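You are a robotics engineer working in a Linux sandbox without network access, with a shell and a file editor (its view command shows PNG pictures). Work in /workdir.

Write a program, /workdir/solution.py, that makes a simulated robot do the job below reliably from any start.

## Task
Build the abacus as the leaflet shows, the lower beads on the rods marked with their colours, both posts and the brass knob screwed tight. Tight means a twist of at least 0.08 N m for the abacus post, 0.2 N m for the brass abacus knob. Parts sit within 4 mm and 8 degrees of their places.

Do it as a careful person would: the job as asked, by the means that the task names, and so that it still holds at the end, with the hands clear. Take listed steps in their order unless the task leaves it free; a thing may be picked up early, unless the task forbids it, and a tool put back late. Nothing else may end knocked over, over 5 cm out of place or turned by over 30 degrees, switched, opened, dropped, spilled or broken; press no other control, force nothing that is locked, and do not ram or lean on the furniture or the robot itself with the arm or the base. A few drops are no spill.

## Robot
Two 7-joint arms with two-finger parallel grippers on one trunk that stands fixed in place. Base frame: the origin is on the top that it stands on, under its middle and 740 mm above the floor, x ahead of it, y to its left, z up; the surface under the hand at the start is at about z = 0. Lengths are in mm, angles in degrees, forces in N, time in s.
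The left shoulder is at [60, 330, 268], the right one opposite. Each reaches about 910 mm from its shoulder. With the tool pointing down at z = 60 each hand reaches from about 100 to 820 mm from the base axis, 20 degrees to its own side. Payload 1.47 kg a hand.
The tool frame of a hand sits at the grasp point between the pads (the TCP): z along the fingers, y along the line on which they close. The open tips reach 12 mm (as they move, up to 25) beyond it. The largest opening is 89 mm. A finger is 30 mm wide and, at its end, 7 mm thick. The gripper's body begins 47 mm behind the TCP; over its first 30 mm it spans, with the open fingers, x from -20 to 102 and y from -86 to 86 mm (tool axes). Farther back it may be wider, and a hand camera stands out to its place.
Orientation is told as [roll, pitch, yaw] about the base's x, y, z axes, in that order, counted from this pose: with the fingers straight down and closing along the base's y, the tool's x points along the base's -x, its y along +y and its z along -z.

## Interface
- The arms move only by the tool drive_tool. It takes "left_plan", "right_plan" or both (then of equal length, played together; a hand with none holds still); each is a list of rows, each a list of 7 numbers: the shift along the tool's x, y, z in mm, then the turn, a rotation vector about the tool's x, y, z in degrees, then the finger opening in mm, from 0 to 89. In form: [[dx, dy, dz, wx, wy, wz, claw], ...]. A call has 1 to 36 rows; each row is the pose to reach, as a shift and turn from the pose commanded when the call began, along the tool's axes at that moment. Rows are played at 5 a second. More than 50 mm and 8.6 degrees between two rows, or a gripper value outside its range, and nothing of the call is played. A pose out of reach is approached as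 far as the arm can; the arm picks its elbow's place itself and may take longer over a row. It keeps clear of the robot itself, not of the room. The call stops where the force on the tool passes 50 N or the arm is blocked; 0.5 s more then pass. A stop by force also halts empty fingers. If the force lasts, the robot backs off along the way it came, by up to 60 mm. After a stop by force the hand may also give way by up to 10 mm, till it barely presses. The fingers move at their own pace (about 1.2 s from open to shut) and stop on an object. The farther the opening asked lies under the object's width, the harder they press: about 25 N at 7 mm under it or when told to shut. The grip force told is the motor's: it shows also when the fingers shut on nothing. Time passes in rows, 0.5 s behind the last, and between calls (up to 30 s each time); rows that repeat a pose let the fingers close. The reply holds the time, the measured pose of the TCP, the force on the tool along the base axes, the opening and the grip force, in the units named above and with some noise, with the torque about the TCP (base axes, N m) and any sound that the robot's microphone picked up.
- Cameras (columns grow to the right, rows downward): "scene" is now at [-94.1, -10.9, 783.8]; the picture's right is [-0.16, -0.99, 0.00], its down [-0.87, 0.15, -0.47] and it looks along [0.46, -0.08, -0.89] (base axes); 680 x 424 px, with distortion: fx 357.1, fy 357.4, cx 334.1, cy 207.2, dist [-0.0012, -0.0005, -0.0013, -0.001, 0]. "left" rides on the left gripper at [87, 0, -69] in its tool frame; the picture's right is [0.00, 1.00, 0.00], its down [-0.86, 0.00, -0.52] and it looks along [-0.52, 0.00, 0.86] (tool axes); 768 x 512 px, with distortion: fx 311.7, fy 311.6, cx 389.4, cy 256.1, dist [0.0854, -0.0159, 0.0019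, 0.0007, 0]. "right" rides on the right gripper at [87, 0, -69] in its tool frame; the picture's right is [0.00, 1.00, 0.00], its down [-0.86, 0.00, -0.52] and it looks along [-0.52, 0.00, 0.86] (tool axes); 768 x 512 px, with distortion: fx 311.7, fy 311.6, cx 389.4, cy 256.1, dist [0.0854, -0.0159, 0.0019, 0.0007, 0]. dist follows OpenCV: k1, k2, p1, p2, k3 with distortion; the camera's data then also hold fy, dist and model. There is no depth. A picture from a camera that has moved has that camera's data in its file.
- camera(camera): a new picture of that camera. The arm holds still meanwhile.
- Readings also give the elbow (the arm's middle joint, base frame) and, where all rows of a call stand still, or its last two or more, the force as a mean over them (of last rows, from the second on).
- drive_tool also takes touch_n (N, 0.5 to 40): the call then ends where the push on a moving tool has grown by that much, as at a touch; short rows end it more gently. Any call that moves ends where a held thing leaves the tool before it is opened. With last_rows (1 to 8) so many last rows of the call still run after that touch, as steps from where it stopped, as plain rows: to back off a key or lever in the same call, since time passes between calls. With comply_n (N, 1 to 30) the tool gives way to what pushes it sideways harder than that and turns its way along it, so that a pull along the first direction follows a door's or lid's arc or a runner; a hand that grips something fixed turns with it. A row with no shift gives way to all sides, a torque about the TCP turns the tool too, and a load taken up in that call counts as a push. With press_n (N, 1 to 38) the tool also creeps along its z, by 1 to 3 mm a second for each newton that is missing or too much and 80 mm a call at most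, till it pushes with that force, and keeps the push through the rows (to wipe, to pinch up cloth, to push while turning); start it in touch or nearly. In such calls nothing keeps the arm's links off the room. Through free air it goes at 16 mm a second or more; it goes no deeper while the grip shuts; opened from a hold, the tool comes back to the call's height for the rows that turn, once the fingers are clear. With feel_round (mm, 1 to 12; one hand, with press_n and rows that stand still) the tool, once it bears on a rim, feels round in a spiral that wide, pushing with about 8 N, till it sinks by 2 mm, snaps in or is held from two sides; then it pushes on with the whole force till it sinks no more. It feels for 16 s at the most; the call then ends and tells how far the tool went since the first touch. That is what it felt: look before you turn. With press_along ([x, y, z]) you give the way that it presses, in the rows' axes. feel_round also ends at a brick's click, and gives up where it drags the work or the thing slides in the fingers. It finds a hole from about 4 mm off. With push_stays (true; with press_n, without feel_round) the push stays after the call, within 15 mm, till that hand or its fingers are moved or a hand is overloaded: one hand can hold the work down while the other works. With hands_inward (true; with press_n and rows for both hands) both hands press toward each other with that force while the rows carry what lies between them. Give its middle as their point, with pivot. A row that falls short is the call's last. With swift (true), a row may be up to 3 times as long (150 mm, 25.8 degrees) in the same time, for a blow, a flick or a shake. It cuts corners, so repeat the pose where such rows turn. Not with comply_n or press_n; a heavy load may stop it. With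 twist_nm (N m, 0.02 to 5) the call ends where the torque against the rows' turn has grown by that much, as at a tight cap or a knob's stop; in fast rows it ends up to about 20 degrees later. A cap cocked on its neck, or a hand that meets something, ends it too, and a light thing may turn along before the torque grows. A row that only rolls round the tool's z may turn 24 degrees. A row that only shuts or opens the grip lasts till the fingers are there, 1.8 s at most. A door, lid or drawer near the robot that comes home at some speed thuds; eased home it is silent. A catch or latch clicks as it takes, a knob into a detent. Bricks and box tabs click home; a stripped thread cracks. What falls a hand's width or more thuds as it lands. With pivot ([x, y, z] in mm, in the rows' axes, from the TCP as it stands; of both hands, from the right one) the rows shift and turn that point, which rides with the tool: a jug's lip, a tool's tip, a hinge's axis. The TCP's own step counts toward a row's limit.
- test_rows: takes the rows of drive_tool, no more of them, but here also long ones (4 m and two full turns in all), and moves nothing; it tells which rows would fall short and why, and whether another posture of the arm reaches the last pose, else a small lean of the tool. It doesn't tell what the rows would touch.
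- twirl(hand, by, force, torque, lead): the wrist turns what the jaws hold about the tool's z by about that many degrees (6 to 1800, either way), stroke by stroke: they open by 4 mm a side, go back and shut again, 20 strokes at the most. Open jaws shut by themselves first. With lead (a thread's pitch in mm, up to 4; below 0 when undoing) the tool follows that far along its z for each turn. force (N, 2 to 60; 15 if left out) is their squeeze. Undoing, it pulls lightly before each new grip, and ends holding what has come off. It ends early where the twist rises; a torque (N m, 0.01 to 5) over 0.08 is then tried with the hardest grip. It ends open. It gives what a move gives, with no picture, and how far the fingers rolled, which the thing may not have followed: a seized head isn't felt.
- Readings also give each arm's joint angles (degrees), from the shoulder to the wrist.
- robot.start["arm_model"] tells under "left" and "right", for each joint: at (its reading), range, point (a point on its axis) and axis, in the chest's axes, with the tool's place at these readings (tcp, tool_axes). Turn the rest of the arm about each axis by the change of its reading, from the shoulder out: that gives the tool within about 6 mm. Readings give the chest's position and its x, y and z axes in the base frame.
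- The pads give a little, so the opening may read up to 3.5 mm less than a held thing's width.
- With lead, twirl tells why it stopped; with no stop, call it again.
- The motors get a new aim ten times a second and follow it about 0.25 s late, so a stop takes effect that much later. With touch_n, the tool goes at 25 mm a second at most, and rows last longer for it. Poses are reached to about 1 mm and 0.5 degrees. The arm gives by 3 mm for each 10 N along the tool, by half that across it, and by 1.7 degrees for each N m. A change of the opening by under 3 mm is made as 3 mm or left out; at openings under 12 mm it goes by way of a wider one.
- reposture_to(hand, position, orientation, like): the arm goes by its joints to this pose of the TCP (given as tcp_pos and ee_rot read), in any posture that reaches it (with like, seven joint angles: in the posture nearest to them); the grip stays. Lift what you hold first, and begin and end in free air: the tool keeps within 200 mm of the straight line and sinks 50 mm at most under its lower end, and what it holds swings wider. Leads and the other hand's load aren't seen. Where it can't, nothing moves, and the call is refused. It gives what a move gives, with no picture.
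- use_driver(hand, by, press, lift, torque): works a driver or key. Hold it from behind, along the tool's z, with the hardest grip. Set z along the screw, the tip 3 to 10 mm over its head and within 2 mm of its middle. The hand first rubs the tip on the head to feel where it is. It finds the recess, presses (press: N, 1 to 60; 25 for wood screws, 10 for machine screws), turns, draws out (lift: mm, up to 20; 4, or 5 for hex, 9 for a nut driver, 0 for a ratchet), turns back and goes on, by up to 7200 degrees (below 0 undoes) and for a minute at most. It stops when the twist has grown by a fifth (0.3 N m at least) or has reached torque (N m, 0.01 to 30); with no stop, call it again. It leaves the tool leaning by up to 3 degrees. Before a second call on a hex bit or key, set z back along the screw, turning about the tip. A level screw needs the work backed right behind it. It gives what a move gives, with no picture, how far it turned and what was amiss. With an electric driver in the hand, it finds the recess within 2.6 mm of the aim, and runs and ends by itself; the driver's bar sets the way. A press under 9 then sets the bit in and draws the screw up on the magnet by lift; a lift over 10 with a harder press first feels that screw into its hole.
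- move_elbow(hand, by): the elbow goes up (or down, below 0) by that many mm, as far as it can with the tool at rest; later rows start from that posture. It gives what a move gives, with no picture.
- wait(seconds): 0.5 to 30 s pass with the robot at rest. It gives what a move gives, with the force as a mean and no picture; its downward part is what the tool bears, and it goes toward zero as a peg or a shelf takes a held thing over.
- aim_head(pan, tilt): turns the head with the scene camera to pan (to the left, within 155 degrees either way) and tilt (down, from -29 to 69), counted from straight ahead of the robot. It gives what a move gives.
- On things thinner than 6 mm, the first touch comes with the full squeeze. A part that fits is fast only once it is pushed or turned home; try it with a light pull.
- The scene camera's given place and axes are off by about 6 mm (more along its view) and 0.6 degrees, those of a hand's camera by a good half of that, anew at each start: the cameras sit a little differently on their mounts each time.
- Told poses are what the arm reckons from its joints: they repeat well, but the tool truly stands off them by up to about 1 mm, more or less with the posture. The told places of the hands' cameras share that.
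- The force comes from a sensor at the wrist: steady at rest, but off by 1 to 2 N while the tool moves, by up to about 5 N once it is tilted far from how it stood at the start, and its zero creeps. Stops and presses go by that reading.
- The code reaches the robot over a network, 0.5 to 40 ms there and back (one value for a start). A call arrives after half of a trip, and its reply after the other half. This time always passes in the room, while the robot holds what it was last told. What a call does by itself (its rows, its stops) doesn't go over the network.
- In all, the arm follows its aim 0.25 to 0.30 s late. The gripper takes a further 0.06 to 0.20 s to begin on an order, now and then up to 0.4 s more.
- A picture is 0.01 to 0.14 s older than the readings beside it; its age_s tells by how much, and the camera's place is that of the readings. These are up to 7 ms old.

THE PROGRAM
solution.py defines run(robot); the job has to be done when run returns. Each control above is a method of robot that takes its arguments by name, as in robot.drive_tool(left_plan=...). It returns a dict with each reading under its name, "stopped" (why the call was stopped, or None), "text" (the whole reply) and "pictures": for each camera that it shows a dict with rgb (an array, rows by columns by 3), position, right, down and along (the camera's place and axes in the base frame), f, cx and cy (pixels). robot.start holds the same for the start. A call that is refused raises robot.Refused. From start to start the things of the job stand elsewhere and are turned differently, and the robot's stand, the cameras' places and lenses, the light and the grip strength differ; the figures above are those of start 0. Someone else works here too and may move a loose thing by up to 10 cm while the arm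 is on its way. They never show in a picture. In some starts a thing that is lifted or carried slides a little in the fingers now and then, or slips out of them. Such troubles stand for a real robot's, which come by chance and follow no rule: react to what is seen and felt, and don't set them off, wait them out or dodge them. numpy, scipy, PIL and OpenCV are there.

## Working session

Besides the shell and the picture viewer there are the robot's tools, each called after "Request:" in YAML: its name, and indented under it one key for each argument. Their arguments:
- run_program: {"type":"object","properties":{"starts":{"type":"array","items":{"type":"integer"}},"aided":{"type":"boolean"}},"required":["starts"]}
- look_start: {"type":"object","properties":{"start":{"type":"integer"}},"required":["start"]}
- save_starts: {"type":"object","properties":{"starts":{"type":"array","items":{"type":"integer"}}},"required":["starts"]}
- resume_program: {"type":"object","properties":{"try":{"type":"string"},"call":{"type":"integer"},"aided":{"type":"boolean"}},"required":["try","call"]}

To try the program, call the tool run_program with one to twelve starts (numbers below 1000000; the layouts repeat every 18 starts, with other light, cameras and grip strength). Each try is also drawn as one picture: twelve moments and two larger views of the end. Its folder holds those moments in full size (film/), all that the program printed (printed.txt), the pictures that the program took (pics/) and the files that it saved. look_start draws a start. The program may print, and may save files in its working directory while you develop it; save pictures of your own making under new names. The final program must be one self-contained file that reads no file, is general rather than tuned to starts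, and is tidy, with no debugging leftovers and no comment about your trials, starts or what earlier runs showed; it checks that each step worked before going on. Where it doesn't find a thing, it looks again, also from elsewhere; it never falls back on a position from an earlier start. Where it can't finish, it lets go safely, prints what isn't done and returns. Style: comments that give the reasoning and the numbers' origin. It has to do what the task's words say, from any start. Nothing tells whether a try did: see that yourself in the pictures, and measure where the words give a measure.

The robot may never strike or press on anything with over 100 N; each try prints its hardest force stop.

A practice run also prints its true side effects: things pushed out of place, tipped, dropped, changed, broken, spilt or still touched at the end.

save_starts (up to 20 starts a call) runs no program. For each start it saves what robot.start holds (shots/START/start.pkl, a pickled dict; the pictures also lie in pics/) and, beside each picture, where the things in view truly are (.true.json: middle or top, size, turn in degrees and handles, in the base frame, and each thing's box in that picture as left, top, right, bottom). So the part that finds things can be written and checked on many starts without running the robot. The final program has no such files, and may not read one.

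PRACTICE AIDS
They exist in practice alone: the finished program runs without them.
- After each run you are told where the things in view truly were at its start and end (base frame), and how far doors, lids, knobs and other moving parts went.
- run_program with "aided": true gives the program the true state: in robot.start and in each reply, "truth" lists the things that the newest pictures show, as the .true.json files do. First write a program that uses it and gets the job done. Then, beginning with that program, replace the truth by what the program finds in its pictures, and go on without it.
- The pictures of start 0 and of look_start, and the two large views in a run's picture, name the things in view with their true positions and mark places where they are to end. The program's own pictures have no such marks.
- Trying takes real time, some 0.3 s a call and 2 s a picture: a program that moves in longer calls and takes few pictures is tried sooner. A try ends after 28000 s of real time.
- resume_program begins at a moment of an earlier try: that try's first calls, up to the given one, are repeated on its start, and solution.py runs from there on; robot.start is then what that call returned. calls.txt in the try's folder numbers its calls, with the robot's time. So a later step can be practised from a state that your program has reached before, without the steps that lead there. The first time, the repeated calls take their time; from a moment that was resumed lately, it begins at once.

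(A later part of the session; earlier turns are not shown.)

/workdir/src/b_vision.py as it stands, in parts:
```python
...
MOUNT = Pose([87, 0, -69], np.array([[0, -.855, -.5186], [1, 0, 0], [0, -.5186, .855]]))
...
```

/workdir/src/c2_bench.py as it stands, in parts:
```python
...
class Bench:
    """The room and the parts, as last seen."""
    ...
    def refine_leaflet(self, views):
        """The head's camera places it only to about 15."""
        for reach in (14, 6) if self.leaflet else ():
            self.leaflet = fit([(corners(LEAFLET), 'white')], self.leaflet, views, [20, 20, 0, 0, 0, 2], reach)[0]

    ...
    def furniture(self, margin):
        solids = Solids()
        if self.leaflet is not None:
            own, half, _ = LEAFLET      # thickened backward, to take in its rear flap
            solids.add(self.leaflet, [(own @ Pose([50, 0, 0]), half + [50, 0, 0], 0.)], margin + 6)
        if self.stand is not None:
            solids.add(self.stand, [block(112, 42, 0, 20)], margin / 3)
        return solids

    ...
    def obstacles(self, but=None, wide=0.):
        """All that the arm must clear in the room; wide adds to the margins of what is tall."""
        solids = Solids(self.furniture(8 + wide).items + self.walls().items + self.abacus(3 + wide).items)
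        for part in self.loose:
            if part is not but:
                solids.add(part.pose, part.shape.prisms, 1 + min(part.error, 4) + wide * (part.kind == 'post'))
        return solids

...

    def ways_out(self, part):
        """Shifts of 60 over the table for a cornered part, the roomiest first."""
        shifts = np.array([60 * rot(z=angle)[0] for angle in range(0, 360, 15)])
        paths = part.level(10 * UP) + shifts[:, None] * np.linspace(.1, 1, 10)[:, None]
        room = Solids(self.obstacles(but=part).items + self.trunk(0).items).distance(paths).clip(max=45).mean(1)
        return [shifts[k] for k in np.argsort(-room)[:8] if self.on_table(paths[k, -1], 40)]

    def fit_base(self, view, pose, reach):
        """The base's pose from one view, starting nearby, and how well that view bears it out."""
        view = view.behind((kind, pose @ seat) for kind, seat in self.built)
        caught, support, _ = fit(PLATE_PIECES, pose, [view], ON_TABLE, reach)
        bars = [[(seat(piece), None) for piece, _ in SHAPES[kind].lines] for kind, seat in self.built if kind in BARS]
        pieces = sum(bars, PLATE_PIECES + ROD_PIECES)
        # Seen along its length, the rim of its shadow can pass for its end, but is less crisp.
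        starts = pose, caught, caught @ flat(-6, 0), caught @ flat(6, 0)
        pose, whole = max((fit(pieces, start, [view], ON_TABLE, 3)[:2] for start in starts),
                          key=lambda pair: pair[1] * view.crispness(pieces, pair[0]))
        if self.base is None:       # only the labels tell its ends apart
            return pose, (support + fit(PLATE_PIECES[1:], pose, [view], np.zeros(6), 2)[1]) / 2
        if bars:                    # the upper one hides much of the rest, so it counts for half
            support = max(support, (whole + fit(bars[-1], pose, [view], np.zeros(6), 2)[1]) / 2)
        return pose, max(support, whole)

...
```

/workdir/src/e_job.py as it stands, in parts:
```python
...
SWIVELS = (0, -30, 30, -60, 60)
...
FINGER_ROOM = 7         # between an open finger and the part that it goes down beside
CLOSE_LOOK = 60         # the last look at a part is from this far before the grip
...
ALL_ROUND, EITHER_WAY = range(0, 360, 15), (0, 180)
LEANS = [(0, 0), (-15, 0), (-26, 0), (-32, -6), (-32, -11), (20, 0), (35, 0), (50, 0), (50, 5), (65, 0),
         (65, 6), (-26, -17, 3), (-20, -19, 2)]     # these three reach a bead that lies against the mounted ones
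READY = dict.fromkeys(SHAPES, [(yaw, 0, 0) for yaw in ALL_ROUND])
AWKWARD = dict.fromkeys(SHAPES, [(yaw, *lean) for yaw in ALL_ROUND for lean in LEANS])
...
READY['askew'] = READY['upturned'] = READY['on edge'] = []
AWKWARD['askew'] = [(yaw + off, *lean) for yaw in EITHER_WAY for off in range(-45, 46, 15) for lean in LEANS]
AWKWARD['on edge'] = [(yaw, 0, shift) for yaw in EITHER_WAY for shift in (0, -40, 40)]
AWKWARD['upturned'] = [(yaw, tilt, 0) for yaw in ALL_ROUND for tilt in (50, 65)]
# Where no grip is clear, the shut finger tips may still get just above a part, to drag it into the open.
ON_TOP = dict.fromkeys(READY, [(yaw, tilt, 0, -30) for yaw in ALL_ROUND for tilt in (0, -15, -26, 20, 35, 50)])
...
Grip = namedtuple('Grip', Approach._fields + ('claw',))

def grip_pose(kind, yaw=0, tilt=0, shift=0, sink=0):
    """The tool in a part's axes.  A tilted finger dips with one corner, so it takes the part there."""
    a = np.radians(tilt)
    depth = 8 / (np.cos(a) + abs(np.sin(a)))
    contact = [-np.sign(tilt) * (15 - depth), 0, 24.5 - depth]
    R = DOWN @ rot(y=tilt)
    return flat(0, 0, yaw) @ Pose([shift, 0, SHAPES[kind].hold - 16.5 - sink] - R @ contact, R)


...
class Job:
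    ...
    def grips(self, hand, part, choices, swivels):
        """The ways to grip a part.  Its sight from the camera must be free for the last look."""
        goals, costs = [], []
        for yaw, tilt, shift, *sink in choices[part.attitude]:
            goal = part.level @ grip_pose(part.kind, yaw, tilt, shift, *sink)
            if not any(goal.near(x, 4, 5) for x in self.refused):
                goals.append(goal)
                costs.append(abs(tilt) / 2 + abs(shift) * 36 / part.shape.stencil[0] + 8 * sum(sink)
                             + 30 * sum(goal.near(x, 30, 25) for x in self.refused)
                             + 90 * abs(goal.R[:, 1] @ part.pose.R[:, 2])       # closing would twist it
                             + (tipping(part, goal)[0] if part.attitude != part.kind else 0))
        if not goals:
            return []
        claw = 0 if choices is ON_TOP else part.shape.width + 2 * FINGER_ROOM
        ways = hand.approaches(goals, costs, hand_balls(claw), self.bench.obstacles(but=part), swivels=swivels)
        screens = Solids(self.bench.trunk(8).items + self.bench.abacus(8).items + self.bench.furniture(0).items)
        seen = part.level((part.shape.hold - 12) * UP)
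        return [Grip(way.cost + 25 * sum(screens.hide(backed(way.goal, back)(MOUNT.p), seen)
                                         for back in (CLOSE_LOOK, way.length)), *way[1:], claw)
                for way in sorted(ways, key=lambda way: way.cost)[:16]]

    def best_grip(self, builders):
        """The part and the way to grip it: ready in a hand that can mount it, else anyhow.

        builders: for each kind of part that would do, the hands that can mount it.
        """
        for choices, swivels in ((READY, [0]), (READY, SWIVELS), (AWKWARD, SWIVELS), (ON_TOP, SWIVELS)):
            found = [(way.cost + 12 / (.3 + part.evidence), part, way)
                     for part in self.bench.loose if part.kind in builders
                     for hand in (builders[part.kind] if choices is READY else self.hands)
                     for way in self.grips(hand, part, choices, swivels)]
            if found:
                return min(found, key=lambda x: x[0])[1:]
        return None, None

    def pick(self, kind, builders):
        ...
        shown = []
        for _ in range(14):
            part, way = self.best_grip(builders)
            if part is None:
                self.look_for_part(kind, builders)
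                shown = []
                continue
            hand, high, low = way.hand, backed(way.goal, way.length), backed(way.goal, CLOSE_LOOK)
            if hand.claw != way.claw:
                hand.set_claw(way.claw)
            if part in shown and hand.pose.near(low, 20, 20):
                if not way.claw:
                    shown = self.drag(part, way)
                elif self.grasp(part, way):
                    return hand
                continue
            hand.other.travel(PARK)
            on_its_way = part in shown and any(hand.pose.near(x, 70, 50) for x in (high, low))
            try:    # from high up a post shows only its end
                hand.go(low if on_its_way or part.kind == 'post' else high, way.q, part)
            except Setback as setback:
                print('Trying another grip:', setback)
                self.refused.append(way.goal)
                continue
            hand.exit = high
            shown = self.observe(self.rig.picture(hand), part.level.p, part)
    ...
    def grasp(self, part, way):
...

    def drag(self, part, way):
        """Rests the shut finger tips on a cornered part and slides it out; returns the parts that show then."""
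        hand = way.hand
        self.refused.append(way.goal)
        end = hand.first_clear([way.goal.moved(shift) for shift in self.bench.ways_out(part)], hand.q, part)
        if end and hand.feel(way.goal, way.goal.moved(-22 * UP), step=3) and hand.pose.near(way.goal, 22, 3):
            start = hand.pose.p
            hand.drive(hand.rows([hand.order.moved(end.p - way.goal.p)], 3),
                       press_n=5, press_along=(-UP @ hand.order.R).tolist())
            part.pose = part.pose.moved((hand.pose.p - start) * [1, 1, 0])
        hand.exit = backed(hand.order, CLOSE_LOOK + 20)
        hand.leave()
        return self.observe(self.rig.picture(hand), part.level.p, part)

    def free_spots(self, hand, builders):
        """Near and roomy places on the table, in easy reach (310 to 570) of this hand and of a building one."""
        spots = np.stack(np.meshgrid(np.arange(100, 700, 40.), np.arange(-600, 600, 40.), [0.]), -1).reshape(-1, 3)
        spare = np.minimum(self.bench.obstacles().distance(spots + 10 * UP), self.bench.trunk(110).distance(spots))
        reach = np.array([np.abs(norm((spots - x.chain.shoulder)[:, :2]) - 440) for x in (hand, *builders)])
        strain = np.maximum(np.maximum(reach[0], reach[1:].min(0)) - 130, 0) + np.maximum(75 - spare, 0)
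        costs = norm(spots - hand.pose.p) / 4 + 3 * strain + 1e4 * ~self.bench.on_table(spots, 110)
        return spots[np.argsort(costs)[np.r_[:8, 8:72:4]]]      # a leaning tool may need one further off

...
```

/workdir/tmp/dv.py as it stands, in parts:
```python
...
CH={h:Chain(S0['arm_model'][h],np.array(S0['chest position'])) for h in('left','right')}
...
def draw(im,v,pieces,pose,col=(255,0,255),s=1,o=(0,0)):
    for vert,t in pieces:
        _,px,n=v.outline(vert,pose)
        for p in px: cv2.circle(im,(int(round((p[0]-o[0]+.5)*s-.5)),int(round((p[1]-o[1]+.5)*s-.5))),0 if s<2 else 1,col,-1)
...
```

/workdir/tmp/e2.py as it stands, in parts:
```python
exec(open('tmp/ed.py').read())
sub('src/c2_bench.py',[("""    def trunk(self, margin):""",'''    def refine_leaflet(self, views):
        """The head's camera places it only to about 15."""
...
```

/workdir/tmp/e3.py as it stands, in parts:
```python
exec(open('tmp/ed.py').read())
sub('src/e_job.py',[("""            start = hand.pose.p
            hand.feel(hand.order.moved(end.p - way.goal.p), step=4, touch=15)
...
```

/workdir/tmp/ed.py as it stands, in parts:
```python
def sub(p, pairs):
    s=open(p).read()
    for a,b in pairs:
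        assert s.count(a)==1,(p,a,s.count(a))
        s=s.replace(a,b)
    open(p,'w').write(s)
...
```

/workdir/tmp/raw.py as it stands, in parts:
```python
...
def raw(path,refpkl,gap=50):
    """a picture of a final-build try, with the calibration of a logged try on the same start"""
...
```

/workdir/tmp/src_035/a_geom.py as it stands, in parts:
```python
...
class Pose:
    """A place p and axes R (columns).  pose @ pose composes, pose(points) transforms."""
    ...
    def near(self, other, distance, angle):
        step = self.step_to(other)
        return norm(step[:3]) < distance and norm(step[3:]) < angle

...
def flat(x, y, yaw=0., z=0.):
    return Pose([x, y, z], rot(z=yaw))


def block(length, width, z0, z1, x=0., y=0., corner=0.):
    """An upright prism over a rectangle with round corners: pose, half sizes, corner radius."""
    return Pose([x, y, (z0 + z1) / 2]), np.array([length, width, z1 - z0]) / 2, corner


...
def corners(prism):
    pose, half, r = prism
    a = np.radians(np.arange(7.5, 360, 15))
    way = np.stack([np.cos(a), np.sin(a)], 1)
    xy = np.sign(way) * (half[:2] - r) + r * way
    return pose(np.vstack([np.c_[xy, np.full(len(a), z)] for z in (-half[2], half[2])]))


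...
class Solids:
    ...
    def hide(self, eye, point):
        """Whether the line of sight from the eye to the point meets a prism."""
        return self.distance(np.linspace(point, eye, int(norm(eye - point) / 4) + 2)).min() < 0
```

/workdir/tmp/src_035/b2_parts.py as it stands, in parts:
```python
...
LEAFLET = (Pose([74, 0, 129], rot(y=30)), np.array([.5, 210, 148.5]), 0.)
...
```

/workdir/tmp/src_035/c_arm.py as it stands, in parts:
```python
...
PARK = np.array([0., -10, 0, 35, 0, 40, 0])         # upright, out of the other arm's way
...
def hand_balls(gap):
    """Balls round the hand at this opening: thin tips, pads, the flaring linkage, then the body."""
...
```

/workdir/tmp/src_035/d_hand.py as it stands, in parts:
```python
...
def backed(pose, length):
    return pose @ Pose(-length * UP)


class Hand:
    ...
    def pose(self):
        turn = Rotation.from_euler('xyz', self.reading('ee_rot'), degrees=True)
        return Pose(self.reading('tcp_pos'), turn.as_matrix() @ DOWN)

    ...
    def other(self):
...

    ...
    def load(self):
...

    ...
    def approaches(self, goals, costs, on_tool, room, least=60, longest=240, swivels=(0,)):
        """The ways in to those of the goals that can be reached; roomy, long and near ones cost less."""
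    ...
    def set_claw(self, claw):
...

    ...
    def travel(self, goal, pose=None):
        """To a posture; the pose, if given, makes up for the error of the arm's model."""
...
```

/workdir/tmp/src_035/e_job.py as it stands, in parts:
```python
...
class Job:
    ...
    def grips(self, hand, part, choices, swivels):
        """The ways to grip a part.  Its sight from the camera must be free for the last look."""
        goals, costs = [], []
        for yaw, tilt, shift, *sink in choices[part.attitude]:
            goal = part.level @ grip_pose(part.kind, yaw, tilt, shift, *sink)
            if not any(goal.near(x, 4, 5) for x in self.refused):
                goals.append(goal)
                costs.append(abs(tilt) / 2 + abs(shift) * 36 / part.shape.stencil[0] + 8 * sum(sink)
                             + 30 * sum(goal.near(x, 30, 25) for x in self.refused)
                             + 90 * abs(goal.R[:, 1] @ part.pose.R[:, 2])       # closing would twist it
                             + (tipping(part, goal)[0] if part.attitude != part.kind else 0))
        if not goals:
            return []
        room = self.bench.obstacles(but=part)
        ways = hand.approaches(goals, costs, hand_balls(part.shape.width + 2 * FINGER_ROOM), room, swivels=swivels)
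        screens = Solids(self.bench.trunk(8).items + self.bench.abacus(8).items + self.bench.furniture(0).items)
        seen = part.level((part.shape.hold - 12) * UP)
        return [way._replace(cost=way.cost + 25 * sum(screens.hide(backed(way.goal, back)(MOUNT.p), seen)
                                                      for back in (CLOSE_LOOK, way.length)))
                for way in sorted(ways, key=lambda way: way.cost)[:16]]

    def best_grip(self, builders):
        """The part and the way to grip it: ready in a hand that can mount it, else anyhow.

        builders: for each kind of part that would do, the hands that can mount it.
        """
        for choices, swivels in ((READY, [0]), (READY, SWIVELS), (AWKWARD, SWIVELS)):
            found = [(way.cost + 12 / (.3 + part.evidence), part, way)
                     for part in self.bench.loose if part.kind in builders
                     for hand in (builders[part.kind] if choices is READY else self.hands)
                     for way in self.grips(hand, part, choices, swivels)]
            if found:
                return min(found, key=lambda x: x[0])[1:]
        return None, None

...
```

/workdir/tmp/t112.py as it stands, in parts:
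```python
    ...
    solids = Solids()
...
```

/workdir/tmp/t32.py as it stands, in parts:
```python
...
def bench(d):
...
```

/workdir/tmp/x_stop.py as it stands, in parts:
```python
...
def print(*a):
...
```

View /workdir/tmp/o.png

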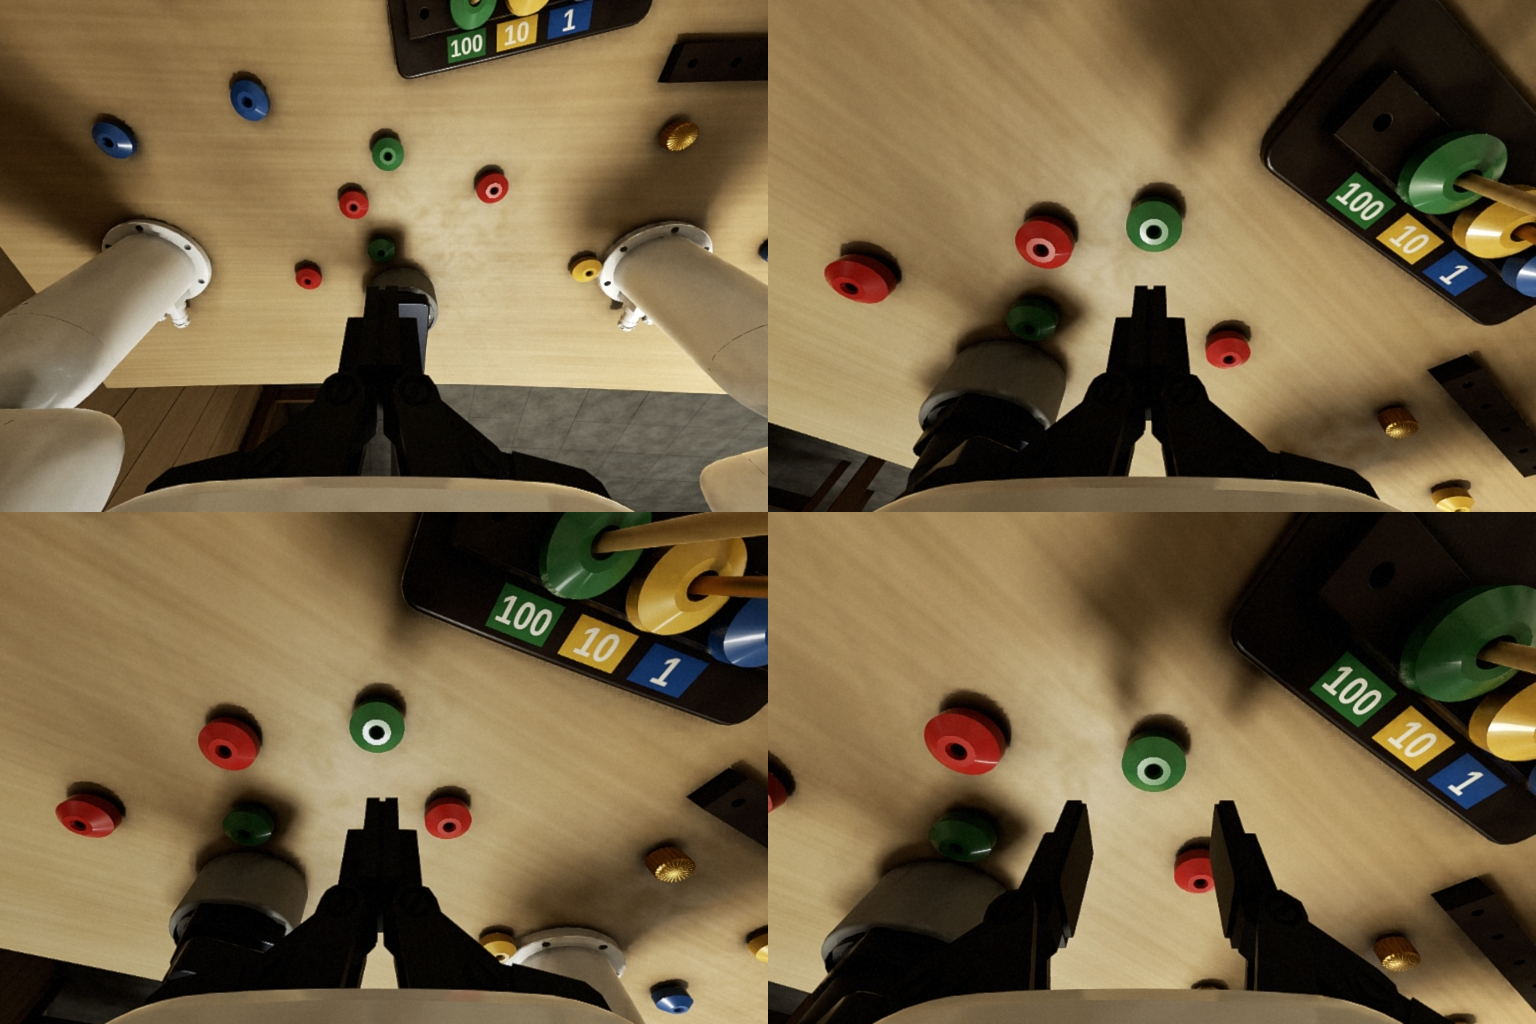

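```bash
cd /workdir && mkdir -p tmp/src_037 && cp src/* tmp/src_037/ && cat > tmp/e4.py <<'E'
exec(open('tmp/ed.py').read())
import re
def cut(path,a,b):
    s=open(path).read(); i=s.index(a); j=s.index(b,i); open(path,'w').write(s[:i]+s[j:])
cut('src/c2_bench.py','    def ways_out(','    def fit_base(')
cut('src/e_job.py','    def drag(','    def free_spots(')
cut('src/e_job.py','# Where no grip is clear, the shut','\n\ndef grip_pose')
sub('src/e_job.py',[
("""        claw = 0 if choices is ON_TOP else part.shape.width + 2 * FINGER_ROOM
        ways = hand.approaches(goals, costs, hand_balls(claw), self.bench.obstacles(but=part), swivels=swivels)
""","""        room = self.bench.obstacles(but=part)
        ways = hand.approaches(goals, costs, hand_balls(part.shape.width + 2 * FINGER_ROOM), room, swivels=swivels)
"""),
("""        return [Grip(way.cost + 25 * sum(screens.hide(backed(way.goal, back)(MOUNT.p), seen)
                                         for back in (CLOSE_LOOK, way.length)), *way[1:], claw)
""","""        return [way._replace(cost=way.cost + 25 * sum(screens.hide(backed(way.goal, back)(MOUNT.p), seen)
                                                      for back in (CLOSE_LOOK, way.length)))
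"""),
("(AWKWARD, SWIVELS), (ON_TOP, SWIVELS)):","(AWKWARD, SWIVELS)):"),
("""            if hand.claw != way.claw:
                hand.set_claw(way.claw)
            if part in shown and hand.pose.near(low, 20, 20):
                if not way.claw:
                    shown = self.drag(part, way)
                elif self.grasp(part, way):
                    return hand
                continue
            hand.other.travel(PARK)
""","""            if part in shown and hand.pose.near(low, 20, 20):
                if self.grasp(part, way):
                    return hand
                continue
            hand.other.travel(PARK)
            hand.set_claw(part.shape.width + 2 * FINGER_ROOM)
""")])
E
python3 tmp/e4.py && ./mk.sh final && diff -ru tmp/src_035 src | grep '^[+-]' | cut -c1-140; cat tmp/fin.py | head -30; time python3 tmp/t112.py
```

```text
1890 solution.py
--- tmp/src_035/b_vision.py	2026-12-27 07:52:39.772636781 +0000
+++ src/b_vision.py	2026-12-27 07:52:39.796917170 +0000
+    def crispness(self, pieces, pose):
+        """How much more the colour changes across the outline than just beside it, from 0 to 1."""
+        found, total = 0, 1e-6
+        for vertices, _ in pieces:
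+            points, pixels, normals = self.outline(vertices, pose)
+            if len(points):
+                colours = self.sample(self.soft, pixels[:, None] + np.arange(-4.5, 5, 3)[:, None] * normals[:, None])
+                inner, across, outer = norm(np.diff(colours, axis=1)).T
+                seen = self.shows(pixels, pose(points)[:, 2] + 1)
+                found += seen @ ramp(across - np.maximum(inner, outer), 0, 30)
+                total += seen.sum()
+        return found / total
+
--- tmp/src_035/c2_bench.py	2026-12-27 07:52:39.772657861 +0000
+++ src/c2_bench.py	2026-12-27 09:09:19.285300239 +0000
+    def refine_leaflet(self, views):
+        """The head's camera places it only to about 15."""
+        for reach in (14, 6) if self.leaflet else ():
+            self.leaflet = fit([(corners(LEAFLET), 'white')], self.leaflet, views, [20, 20, 0, 0, 0, 2], reach)[0]
+
-        pose, whole = best_fit(sum(bars, PLATE_PIECES + ROD_PIECES), (caught, pose), [view], ON_TABLE, 3)
+        pieces = sum(bars, PLATE_PIECES + ROD_PIECES)
+        # Seen along its length, the rim of its shadow can pass for its end, but is less crisp.
+        starts = pose, caught, caught @ flat(-6, 0), caught @ flat(6, 0)
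+        pose, whole = max((fit(pieces, start, [view], ON_TABLE, 3)[:2] for start in starts),
+                          key=lambda pair: pair[1] * view.crispness(pieces, pair[0]))
--- tmp/src_035/e_job.py	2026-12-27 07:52:39.772693791 +0000
+++ src/e_job.py	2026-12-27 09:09:19.286659209 +0000
+        self.bench.refine_leaflet(close)
-                if hand.feel(Pose(aim(height * UP) - hand.pose.R @ held.p, hand.order.R),
-                             step=4 if kind in COLOURS + ('beam',) else 2.5, touch=10 if kind in COLOURS else 5):
+                met = hand.feel(Pose(aim(height * UP) - hand.pose.R @ held.p, hand.order.R),
+                                step=4 if kind in COLOURS + ('beam',) else 2.5, touch=10 if kind in COLOURS else 5)
+                if met:
-            if hand.underside() < home:
+            astray = kind in THREADS and not met        # its thread would have stopped it
+            if hand.underside() < home and not astray:
+            if astray:
+                break
+            if 'hold nothing' in stuck:
+                break
-        """Takes a started part off its seat again, and holds it."""
+        """Takes a started part off its seat again and holds it, unless it has fallen off."""
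-                if 'come off' in hand.twirl(by=-220, force=60, lead=-1):
+                ending = hand.twirl(by=-220, force=60, lead=-1)
+                if 'hold nothing' in ending:
+                    return self.bench.lost.add(kind)
+                if 'come off' in ending:
"""offline bench for a try of the final build"""
exec(open('tmp/raw.py').read())
def pic_of(path):
    pic=json.load(open(path+'.json')); pic['rgb']=cv2.imread(path+'.png')[:,:,::-1].copy(); return pic
PP=lambda p:Pose(p['position'],orthonormal([p[k] for k in('right','down','along')]).T)
class Try:
    def __init__(s,d,base,colours=('green','yellow','blue')):
        s.d=d; s.names=sorted(os.path.basename(f)[:-4] for f in glob.glob(d+'/pics/*.png'))
        b=s.b=Bench([CH[h].shoulder for h in('left','right')]); s.step={'left':np.zeros(6),'right':np.zeros(6)}
        b.find_room([s.view(n) for n in s.names[3:5]]); b.base=base
        for side,ns in(('left',s.names[5:9]),('right',s.names[9:13])):
            views=[s.view(n) for n in ns]; bs=base; m=Pose()
            for pieces,reach in((PLATE_PIECES,10),(PLATE_PIECES+ROD_PIECES,5),(PLATE_PIECES+ROD_PIECES,3)):
                bs,sup,step=fit(pieces,bs,views,[5,5,0,0,0,3],reach,[4,4,8,.5,.5,.3]); m=m.nudged(step)
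                for v in views: v.pose=v.pose.nudged(step)
            s.step[side]=Pose().step_to(m)
        s.todo=[('post',flat(x,0,z=POST_SEAT)) for x in POST_HOLES]
        for c,x in zip(colours,RODS): s.todo+=[(c,flat(x,0,z=STRIP_TOP+k*BEAD_HEIGHT)) for k in range(4)]
        s.todo+=[('beam',flat(0,0,z=BEAM_SEAT))]+[('red',flat(x,0,z=BEAM_SEAT+12)) for x in RODS]+[('rail',flat(0,0,z=RAIL_SEAT)),('knob',flat(0,0,z=KNOB_SEAT))]
    def view(s,n,gap=48):
        if isinstance(n,int): n=next(x for x in s.names if int(x[:3])==n)
        pic=pic_of(f'{s.d}/pics/{n}'); side=n.split('_')[1]
        if side=='scene': v=View(pic,s.b.table,np.array([[0,0,-900,1.]])); v.tool=None
        else:
            tool=PP(pic)@MOUNT.inv(); v=View(pic,s.b.table,tool.carry(hand_balls(gap)[:-len(HAND_BALLS)])+[0,0,0,1.5],PP(pic).nudged(s.step[side]),.5); v.tool=tool
        v.rgb=pic['rgb'].astype(np.float32); return v
    def job(s):
        class R: pass
        rig=R(); rig.bench=s.b; rig.readings={}
        for h in('left','right'):
yaws
   ('22', 'red', 218, (565, -158))      |  190 lean 32 twist 0.82 |  163 lean 32 twist 0.68
   ('23', 'green', 89, (274, -62))     
   ('27', 'blue', 210, (576, 336))      |            -            |            -           
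   ('29', 'red', 150, (30, -261))       |            -            |  148 lean 26 twist 0.26
   ('30', 'green', 95, (569, -72))      |            -            |            -           
   ('30', 'red', 207, (580, 14))        |            -            |            -           
   ('31', 'blue', 189, (133, 287))      |            -           
   ('31', 'blue', 189, (309, -232))     |            -            |            -           
margin
   ('22', 'red', 218, (565, -158))      |  146 lean 50 twist 0.47 |  115 lean 50 twist 0.25
   ('23', 'green', 89, (274, -62))     
   ('27', 'blue', 210, (576, 336))      |            -            |            -           
   ('29', 'red', 150, (30, -261))       |            -            |  148 lean 26 twist 0.26
   ('30', 'green', 95, (569, -72))      |   20 lean  0 twist 0.00 |   20 lean  0 twist 0.00
   ('30', 'red', 207, (580, 14))        |   90 lean 32 twist 0.10 |  102 lean 20 twist 0.10
   ('31', 'blue', 189, (133, 287))      |            -           
   ('31', 'blue', 189, (309, -232))     |            -            |            -           
shift
   ('22', 'red', 218, (565, -158))      |  146 lean 50 twist 0.47 |  115 lean 50 twist 0.25
   ('23', 'green', 89, (274, -62))     
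   ('27', 'blue', 210, (576, 336))      |            -            |            -           
   ('29', 'red', 150, (30, -261))       |            -            |  148 lean 26 twist 0.26
   ('30', 'green', 95, (569, -72))      |   20 lean  0 twist 0.00 |   20 lean  0 twist 0.00
   ('30', 'red', 207, (580, 14))        |   59 lean  0 twist 0.00 |   59 lean  0 twist 0.00
   ('31', 'blue', 189, (133, 287))      |            -           
   ('31', 'blue', 189, (309, -232))     |            -            |            -           
shift0
   ('22', 'red', 218, (565, -158))      |  157 lean 32 twist 0.67 |  126 lean 32 twist 0.48
   ('23', 'green', 89, (274, -62))     
   ('27', 'blue', 210, (576, 336))      |            -            |            -           
   ('29', 'red', 150, (30, -261))       |            -            |  148 lean 26 twist 0.26
   ('30', 'green', 95, (569, -72))      |   23 lean  0 twist 0.00 |   23 lean  0 twist 0.00
   ('30', 'red', 207, (580, 14))        |   62 lean  0 twist 0.00 |  110 lean 65 twist 0.10
   ('31', 'blue', 189, (133, 287))      |            -           
   ('31', 'blue', 189, (309, -232))     |            -            |            -           
narrow
   ('22', 'red', 218, (565, -158))      |  134 lean 32 twist 0.47 |  105 lean 32 twist 0.25
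   ('23', 'green', 89, (274, -62))     
   ('27', 'blue', 210, (576, 336))      |            -            |            -           
   ('29', 'red', 150, (30, -261))       |            -            |  149 lean 26 twist 0.26
   ('30', 'green', 95, (569, -72))      |   20 lean  0 twist 0.00 |   20 lean  0 twist 0.00
   ('30', 'red', 207, (580, 14))        |   59 lean  0 twist 0.00 |   60 lean  0 twist 0.00
   ('31', 'blue', 189, (133, 287))      |            -           
   ('31', 'blue', 189, (309, -232))     |            -            |            -           
real	1m13.160s
user	1m12.186s
sys	0m0.851s
```

```bash
cd /workdir && cat > tmp/e5.py <<'E'
exec(open('tmp/ed.py').read())
sub('src/c2_bench.py',[("[block(112, 42, 0, 20)], margin / 3)","[block(112, 42, 0, 20)], margin / 4 + 2)"),
("self.furniture(8 + wide).items","self.furniture(2 + 1.4 * wide).items")])
sub('src/e_job.py',[("LEANS = [(0, 0), (-15, 0), (-26, 0), (-32, -6), (-32, -11), (20, 0), (35, 0), (50, 0), (50, 5), (65, 0),\n",
"LEANS = [(0, 0), (0, -8), (0, 8), (-15, 0), (-26, 0), (-32, -6), (-32, -11), (20, 0), (35, 0), (50, 0), (50, 5),\n"),
("         (65, 6), (-26, -17, 3), (-20, -19, 2)]     # these three reach a bead that lies against the mounted ones",
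 "         (65, 0), (65, 6), (-26, -17, 3), (-20, -19, 2)]    # the last three reach a bead against the mounted ones"),
("AWKWARD['askew'] = [(yaw + off, *lean) for yaw in EITHER_WAY for off in range(-45, 46, 15) for lean in LEANS]\n",
 "AWKWARD['askew'] = AWKWARD['knob']\n")])
E
python3 tmp/e5.py && ./mk.sh final && cat tmp/raw.py tmp/fin.py | sed -n '1,200p' | cut -c1-220; ls runs | tail -60 | tr '\n' ' '
```

```text
1890 solution.py
import sys; __name__='x'
exec(open('tmp/t60.py').read())
import json
def raw(path,refpkl,gap=50):
    """a picture of a final-build try, with the calibration of a logged try on the same start"""
    pic=json.load(open(path+'.json')); pic['rgb']=cv2.imread(path+'.png')[:,:,::-1].copy(); side=path.split('_')[-1]
    for f in sorted(glob.glob(refpkl+'/p*.pkl'))[::-1]:
        d=pickle.load(open(f,'rb'))
        if d['cam']==side: break
    ref=load(f); P=lambda p:Pose(p['position'],orthonormal([p[k] for k in('right','down','along')]).T)
    table=(Pose(*d['table'][0]),d['table'][1])
    if side=='scene': v=View(pic,table,np.zeros((1,4))); v.tool=None
    else:
        tool=P(pic)@(ref.tool.inv()@P(d['pic'])).inv()
        v=View(pic,table,tool.carry(hand_balls(gap)[:-len(HAND_BALLS)])+[0,0,0,1.5],tool@Pose(*d['mount']),.5); v.tool=tool
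    v.rgb=pic['rgb'].astype(np.float32); v.d=d
    return v
def crop(v,p,items,r=45,s=5):
    c=v.project(np.array([p]))[0].astype(int).clip([r,r],np.array(v.rgb.shape[1::-1])-r); o=c-r
    im=cv2.resize(bgr(v,.6)[o[1]:o[1]+2*r,o[0]:o[0]+2*r],None,fx=s,fy=s,interpolation=cv2.INTER_CUBIC)
    for pieces,pose in items: draw(im,v,pieces,pose,(255,0,255),s,o)
    return im
"""offline bench for a try of the final build"""
exec(open('tmp/raw.py').read())
def pic_of(path):
    pic=json.load(open(path+'.json')); pic['rgb']=cv2.imread(path+'.png')[:,:,::-1].copy(); return pic
PP=lambda p:Pose(p['position'],orthonormal([p[k] for k in('right','down','along')]).T)
class Try:
    def __init__(s,d,base,colours=('green','yellow','blue')):
        s.d=d; s.names=sorted(os.path.basename(f)[:-4] for f in glob.glob(d+'/pics/*.png'))
        b=s.b=Bench([CH[h].shoulder for h in('left','right')]); s.step={'left':np.zeros(6),'right':np.zeros(6)}
        b.find_room([s.view(n) for n in s.names[3:5]]); b.base=base
        for side,ns in(('left',s.names[5:9]),('right',s.names[9:13])):
            views=[s.view(n) for n in ns]; bs=base; m=Pose()
            for pieces,reach in((PLATE_PIECES,10),(PLATE_PIECES+ROD_PIECES,5),(PLATE_PIECES+ROD_PIECES,3)):
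                bs,sup,step=fit(pieces,bs,views,[5,5,0,0,0,3],reach,[4,4,8,.5,.5,.3]); m=m.nudged(step)
                for v in views: v.pose=v.pose.nudged(step)
            s.step[side]=Pose().step_to(m)
        s.todo=[('post',flat(x,0,z=POST_SEAT)) for x in POST_HOLES]
        for c,x in zip(colours,RODS): s.todo+=[(c,flat(x,0,z=STRIP_TOP+k*BEAD_HEIGHT)) for k in range(4)]
        s.todo+=[('beam',flat(0,0,z=BEAM_SEAT))]+[('red',flat(x,0,z=BEAM_SEAT+12)) for x in RODS]+[('rail',flat(0,0,z=RAIL_SEAT)),('knob',flat(0,0,z=KNOB_SEAT))]
    def view(s,n,gap=48):
        if isinstance(n,int): n=next(x for x in s.names if int(x[:3])==n)
        pic=pic_of(f'{s.d}/pics/{n}'); side=n.split('_')[1]
        if side=='scene': v=View(pic,s.b.table,np.array([[0,0,-900,1.]])); v.tool=None
        else:
            tool=PP(pic)@MOUNT.inv(); v=View(pic,s.b.table,tool.carry(hand_balls(gap)[:-len(HAND_BALLS)])+[0,0,0,1.5],PP(pic).nudged(s.step[side]),.5); v.tool=tool
        v.rgb=pic['rgb'].astype(np.float32); return v
    def job(s):
        class R: pass
        rig=R(); rig.bench=s.b; rig.readings={}
        for h in('left','right'):
            (p,),(Rr,)=CH[h].tool_at(PARK)
            rig.readings.update({h+'_joint angles':PARK,h+'_tcp_pos':p,h+'_ee_rot':Rotation.from_matrix(Rr@DOWN).as_euler('xyz',degrees=True),h+'_finger_gap':48})
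        rig.hands=[Hand(rig,h,CH[h]) for h in('left','right')]
        j=Job.__new__(Job); j.rig=rig; j.bench=s.b; j.hands=rig.hands; j.refused=[]; j.todo=s.todo[len(s.b.built):]; return j
def sp(p): return f"{p.kind} {p.attitude} t{p.pose.tilt:.0f} dir{p.level.yaw:.0f} {p.level.p.round(0)} ev{p.evidence:.2f} err{p.error:.1f}"
031_start6 031_start7 031_start8 031_start9 032_start0 032_start1 032_start10 032_start11 032_start2 032_start3 032_start4 032_start5 032_start6 032_start7 032_start8 032_start9 033_start0 033_start1 033_start12 033_start13 033_start14 033_start15 033_start16 033_start17 033_start2 033_start4 033_start5 033_start7 034_start100 034_start101 034_start102 034_start103 034_start104 034_start105 034_start106 034_start107 034_start108 034_start109 034_start110 034_start111 035_start22 035_start23 035_start24 035_start26 035_start27 035_start28 035_start29 035_start30 035_start31 035_start33 035_start34 035_start35 036_start22 036_start27 036_start30 036_start31 037_start22 037_start27 037_start30 037_start31 
```

```bash
cd /workdir && sed -n 1,40p tmp/t60.py | cut -c1-200; cat > tmp/t114.py <<'E'
exec(open('tmp/raw.py').read())
for d in [f'runs/032_start{k}' for k in range(12)]+[f'runs/033_start{k}' for k in range(12,18)]:
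    fs=sorted(glob.glob(d+'/p*.pkl')); D=[pickle.load(open(f,'rb')) for f in fs[:14]]
    mounts={}
    for f in fs[10:]:
        x=pickle.load(open(f,'rb'))
        if x['mount'] is not None and x['error']<1: mounts.setdefault(x['cam'],Pose(*x['mount']))
        if len(mounts)==2: break
    V={'left':[],'right':[]}
    for f,x in zip(fs,D):
        if x['by']=='calibrate' and x['cam'] in mounts:
            v=load(f); v.pose=v.tool@mounts[x['cam']]; v.error=.5; V[x['cam']].append(v)
    L0=Pose(*D[5]['leaflet']); out=[]
    for views in (V['left'],V['right'],V['left']+V['right']):
        b=Bench([CH[h].shoulder for h in('left','right')]); b.leaflet=L0
        if views: b.refine_leaflet(views)
        out.append(f"{b.leaflet.p[0]:6.1f} {b.leaflet.p[1]:6.1f} {b.leaflet.yaw:4.1f}" if views else ' '*18)
    print(d[5:].ljust(12),f"head {L0.p[0]:6.1f} {L0.p[1]:6.1f} {L0.yaw:4.1f} |",' | '.join(out))
E
python3 tmp/t114.py
```

```text
exec(open('tmp/dv.py').read())
def bench_of(d):
    b=Bench([CH[h].shoulder for h in('left','right')])
    b.table=(Pose(*d['table'][0]),d['table'][1])
    for k in('base','leaflet','stand'): setattr(b,k,Pose(*d[k]) if d[k] else None)
    b.built=[(k,Pose(*p)) for k,p in d['built']]
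    b.loose=[Part(k,Pose(*p),e,ev) for k,p,e,ev in d['loose']]
    return b
def ps(p): return f"{p.p[0]:.1f},{p.p[1]:.1f},{p.yaw:.1f}"
if __name__=='__main__':
  for a in sys.argv[1:]:
    run,n=a.split(':'); r,k=run.split('/')
    v=load(f'runs/{r}_start{k}/p{int(n):03d}.pkl'); b=bench_of(v.d)
    fb=b.fit_base
    def spy(view,pose,reach):
        r=fb(view,pose,reach); print('   ',ps(pose),'->',ps(r[0]),f'{r[1]:.2f}'); return r
    b.fit_base=spy
    print(a,v.error,'before',ps(b.base) if b.base else None); print('  ',b.find_base(v),ps(b.base))
032_start0   head  584.0  -38.7  2.3 |  577.6  -37.3  2.2 |  577.8  -38.6  2.0 |  577.8  -38.4  2.1
032_start1   head  595.4   17.2  0.6 |  594.8   24.6  0.1 |  595.3   22.5  0.2 |  595.1   22.7  0.2
032_start2   head  497.1  -73.1  0.0 |  494.0  -76.4  0.5 |  494.6  -80.5 -0.1 |  492.3  -81.4  1.1
032_start3   head  541.7 -124.9 -0.0 |  545.3 -125.9  0.3 |  545.3 -131.8 -0.5 |  545.3 -129.1  0.1
032_start4   head  584.2  -70.0  0.2 |  583.6  -67.3  0.4 |  583.4  -67.0  0.7 |  583.5  -67.3  0.6
032_start5   head  500.3  -40.5 -1.2 |  495.8  -32.2 -0.4 |  495.2  -25.1  0.2 |  495.7  -32.4 -0.2
032_start6   head  529.5  -59.8  2.1 |  531.2  -61.1  2.9 |  531.7  -62.7  2.5 |  531.5  -62.7  2.8
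032_start7   head  594.3  -24.9 -0.7 |  595.4  -27.4 -0.3 |  595.2  -32.1 -0.3 |  595.3  -32.2 -0.4
032_start8   head  597.1 -193.2  0.4 |  595.5 -183.6  0.1 |  596.7 -182.7 -0.3 |  596.5 -182.8 -0.2
032_start9   head  600.6  275.1 -0.6 |  594.8  270.5 -0.1 |  597.0  272.6  0.1 |  595.3  272.0  0.1
032_start10  head  590.2   83.8 -1.1 |  595.5   66.2 -0.1 |  595.4   72.1 -0.4 |  595.4   73.6 -0.2
032_start11  head  603.0  -35.3 -0.9 |  595.5  -32.3 -0.1 |  595.3  -30.2 -0.3 |  595.4  -31.6 -0.2
033_start12  head  583.5  -24.7 -0.1 |                    |  596.1  -31.3  0.1 |  596.1  -31.3  0.1
033_start13  head  446.8  -73.5  0.3 |  440.9  -67.5 -4.3 |  436.5  -66.5 -2.9 |  437.8  -67.4 -3.3
033_start14  head  580.9  -29.8 -0.3 |  581.5  -33.4  0.7 |  583.7  -33.1 -0.4 |  583.7  -33.3 -0.4
033_start15  head  577.2 -151.0  3.9 |                    |  576.7 -154.9  4.1 |  576.7 -154.9  4.1
033_start16  head  605.1   70.1 -0.1 |  594.5   70.0  0.1 |  596.0   68.7 -0.4 |  594.7   70.0  0.1
033_start17  head  595.6  161.9  1.0 |  596.0  168.4 -0.0 |  595.6  166.4 -0.3 |  595.8  168.9 -0.2
```

```bash
cd /workdir && grep -n "LEAFLET =" -B3 -A2 src/*.py; grep -n "^def fit" -A48 src/b_vision.py; cat > tmp/t115.py <<'E'
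exec(open('tmp/raw.py').read())
def views_of(d):
    fs=sorted(glob.glob(d+'/p*.pkl')); D=[pickle.load(open(f,'rb')) for f in fs[:14]]
    mounts={}
    for f in fs[10:]:
        x=pickle.load(open(f,'rb'))
        if x['mount'] is not None and x['error']<1: mounts.setdefault(x['cam'],Pose(*x['mount']))
        if len(mounts)==2: break
    V=[]
    for f,x in zip(fs,D):
        if x['by']=='calibrate' and x['cam'] in mounts:
            v=load(f); v.pose=v.tool@mounts[x['cam']]; v.error=.5; V.append(v)
    return V,Pose(*D[5]['leaflet'])
if sys.argv[0].endswith('t115.py'):
    V,L0=views_of(sys.argv[1]); b=Bench([CH[h].shoulder for h in('left','right')]); b.leaflet=L0; b.refine_leaflet(V); ims=[]
    for v in V[:8]:
        im=bgr(v,1).copy(); draw(im,v,[(corners(LEAFLET),'white')],b.leaflet,(255,0,255),1,np.zeros(2)); draw(im,v,[(corners(LEAFLET),'white')],flat(428.4,-65.8,.5),(0,255,0),1,np.zeros(2)); ims.append(cv2.resize(im,None,fx=.66,fy=.66,interpolation=cv2.INTER_AREA))
    ims.append(ims[0]*0)
    cv2.imwrite('tmp/o.png',np.vstack([np.hstack(ims[k:k+3]) for k in (0,3,6)]))
E
python3 tmp/t115.py runs/033_start13
```

```text
src/b2_parts.py-123-
src/b2_parts.py-124-TABLE_HALF = np.array([440., 650.])
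src/b2_parts.py-125-# The leaflet is an A3 sheet that leans back by 30 degrees from its lower edge.
src/b2_parts.py:126:LEAFLET = (Pose([74, 0, 129], rot(y=30)), np.array([.5, 210, 148.5]), 0.)
src/b2_parts.py-127-ON_TABLE = [8, 8, 0, 0, 0, 6]       # a part that lies flat may only shift and turn
src/b2_parts.py-128-
164:def fit(pieces, pose, views, free, reach=6, mount=None):
165-    """Lays a part's outlines on the edges in the views.
166-
167-    pieces: (vertices, tone) of convex pieces.  free: how far the pose may be off, along and about
168-    its own axes (0: fixed).  mount: the same for the camera, where that is to be calibrated too.
169-    Returns the pose, the share of the visible outline that found its edge, and the camera's correction.
170-    """
171-    spread = np.r_[free, np.zeros(6) if mount is None else mount]
172-    active = np.flatnonzero(spread)
173-    told = [view.pose for view in views]
174-    x, support = np.zeros(12), 0.
175-    for radius in (reach, max(reach / 2, 2.5), 2.5, 2):
176-        marks, visible, total = [], 0, 0
177-        for view, camera in zip(views, told):
178-            view.pose = camera.nudged(x[6:])
179-            part, found = pose.nudged(x[:6]), []
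180-            for vertices, tone in pieces:
181-                points, pixels, normals = view.outline(vertices, part)
182-                total += len(points)
183-                if len(points):
184-                    offsets, weights = view.edges(pixels, normals, tone, radius)
185-                    seen = view.shows(pixels, part(points)[:, 2] + 1)
186-                    visible += seen.sum()
187-                    edges = np.c_[points, normals, (pixels * normals).sum(1) + offsets, weights]
188-                    found.append(edges[seen & (weights > 0)])
189-            view.pose = camera
190-            marks.append(np.vstack(found + [np.zeros((0, 7))]))
191-        weights = np.concatenate([m[:, 6] for m in marks])
192-        if len(weights) < 8:
193-            return pose, 0., np.zeros(6)
194-
195-        def misses(x):
196-            part = pose.nudged(x[:6])
197-            return np.concatenate([(view.project(part(m[:, :3]), camera.nudged(x[6:])) * m[:, 3:5]).sum(1) - m[:, 5]
198-                                   for view, camera, m in zip(views, told, marks)])
199-
200-        miss = misses(x)
201-        if len(active):
202-            J = np.stack([(misses(x + .02 * np.eye(12)[k]) - miss) / .02 for k in active], 1)
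203-            step = np.zeros(len(active))
204-            for scale in (radius, radius / 2, radius / 4, radius / 4):      # stray edges fade out step by step
205-                w = weights / (1 + ((miss + J @ step) / scale) ** 2) ** 2
206-                step = -np.linalg.solve(J.T * w @ J + np.diag(spread[active] ** -2),
207-                                        J.T * w @ miss + x[active] / spread[active] ** 2)
208-            x[active] += step
209-            miss = miss + J @ step
210-        support = weights[np.abs(miss) < 1.2].sum() / max(visible, total / 2)
211-    return pose.nudged(x[:6]), support, x[6:]
212-
--
219:def fit_resting(pieces, pose, height, view, free, reach):
220-    """Slides a part along the line of sight until it rests at this height, and fits it there in level axes."""
221-    vertices = pose(np.vstack([piece for piece, _ in pieces]))
222-    level = Pose((vertices.min(0) + vertices.max(0)) / 2, rot(z=pose.yaw))
223-    own, sight = level.inv() @ pose, view.pose.p - level.p
224-    level = level.moved((height - vertices[:, 2].min()) * sight / sight[2])
225-    level, support, _ = fit([(own(piece), tone) for piece, tone in pieces], level, [view], free, reach)
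226-    return level @ own, support
227-
228-
229-def scan(view, tone, stencil, centre, span, cell, yaws=(0,), least=.4):
230-    """Places on the table where a footprint is filled with a tone and its surroundings are not.
231-
232-    stencil: length, width and corner radius of the footprint, and the heights at which it is looked for.
233-    Returns (score, pose) pairs, the best first.
234-    """
235-    length, width, corner, heights = stencil
236-    half = np.array([length, width]) / 2
237-    pad = int((norm(half - corner) + corner) / cell) + 7
238-    xs, ys = (c + cell * np.arange(-int(s / cell) - pad, int(s / cell) + pad + 1) for c, s in zip(centre, span))
239-    ground = np.stack(np.meshgrid(xs, ys, [0.], indexing='ij'), -1)[:, :, 0]
240-    shown = view.free * view.tones[tone]
241-    filled = np.mean([view.sample(shown, view.project(ground + z * UP)) for z in heights], 0)
242-    if filled.max() < least:
243-        return []
244-    around = cell * np.stack(np.meshgrid(*[np.arange(-pad, pad + 1)] * 2, indexing='ij'), -1)
245-    scores = []
246-    for yaw in yaws:
247-        d = rim_distance(around @ rot(z=yaw)[:2, :2], half, corner)
248-        inside, outside = d < -2.5, (d > 2 * cell) & (d < 5 * cell)
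249-        kernel = (inside / inside.sum() - outside / outside.sum()).astype(np.float32)
250-        scores.append(cv2.filter2D(filled, -1, kernel)[pad:-pad, pad:-pad])
251-    best, turn = np.max(scores, 0), np.argmax(scores, 0)
252-    size = 2 * int(max(width, 30) / 2 / cell) + 1
253-    peaks = np.argwhere((best > least) & (best == cv2.dilate(best, np.ones((size, size), np.uint8))))
254-    found = [(float(best[i, j]), flat(xs[i + pad], ys[j + pad], yaws[turn[i, j]])) for i, j in peaks]
255-    return sorted(found, key=lambda pair: -pair[0])
```

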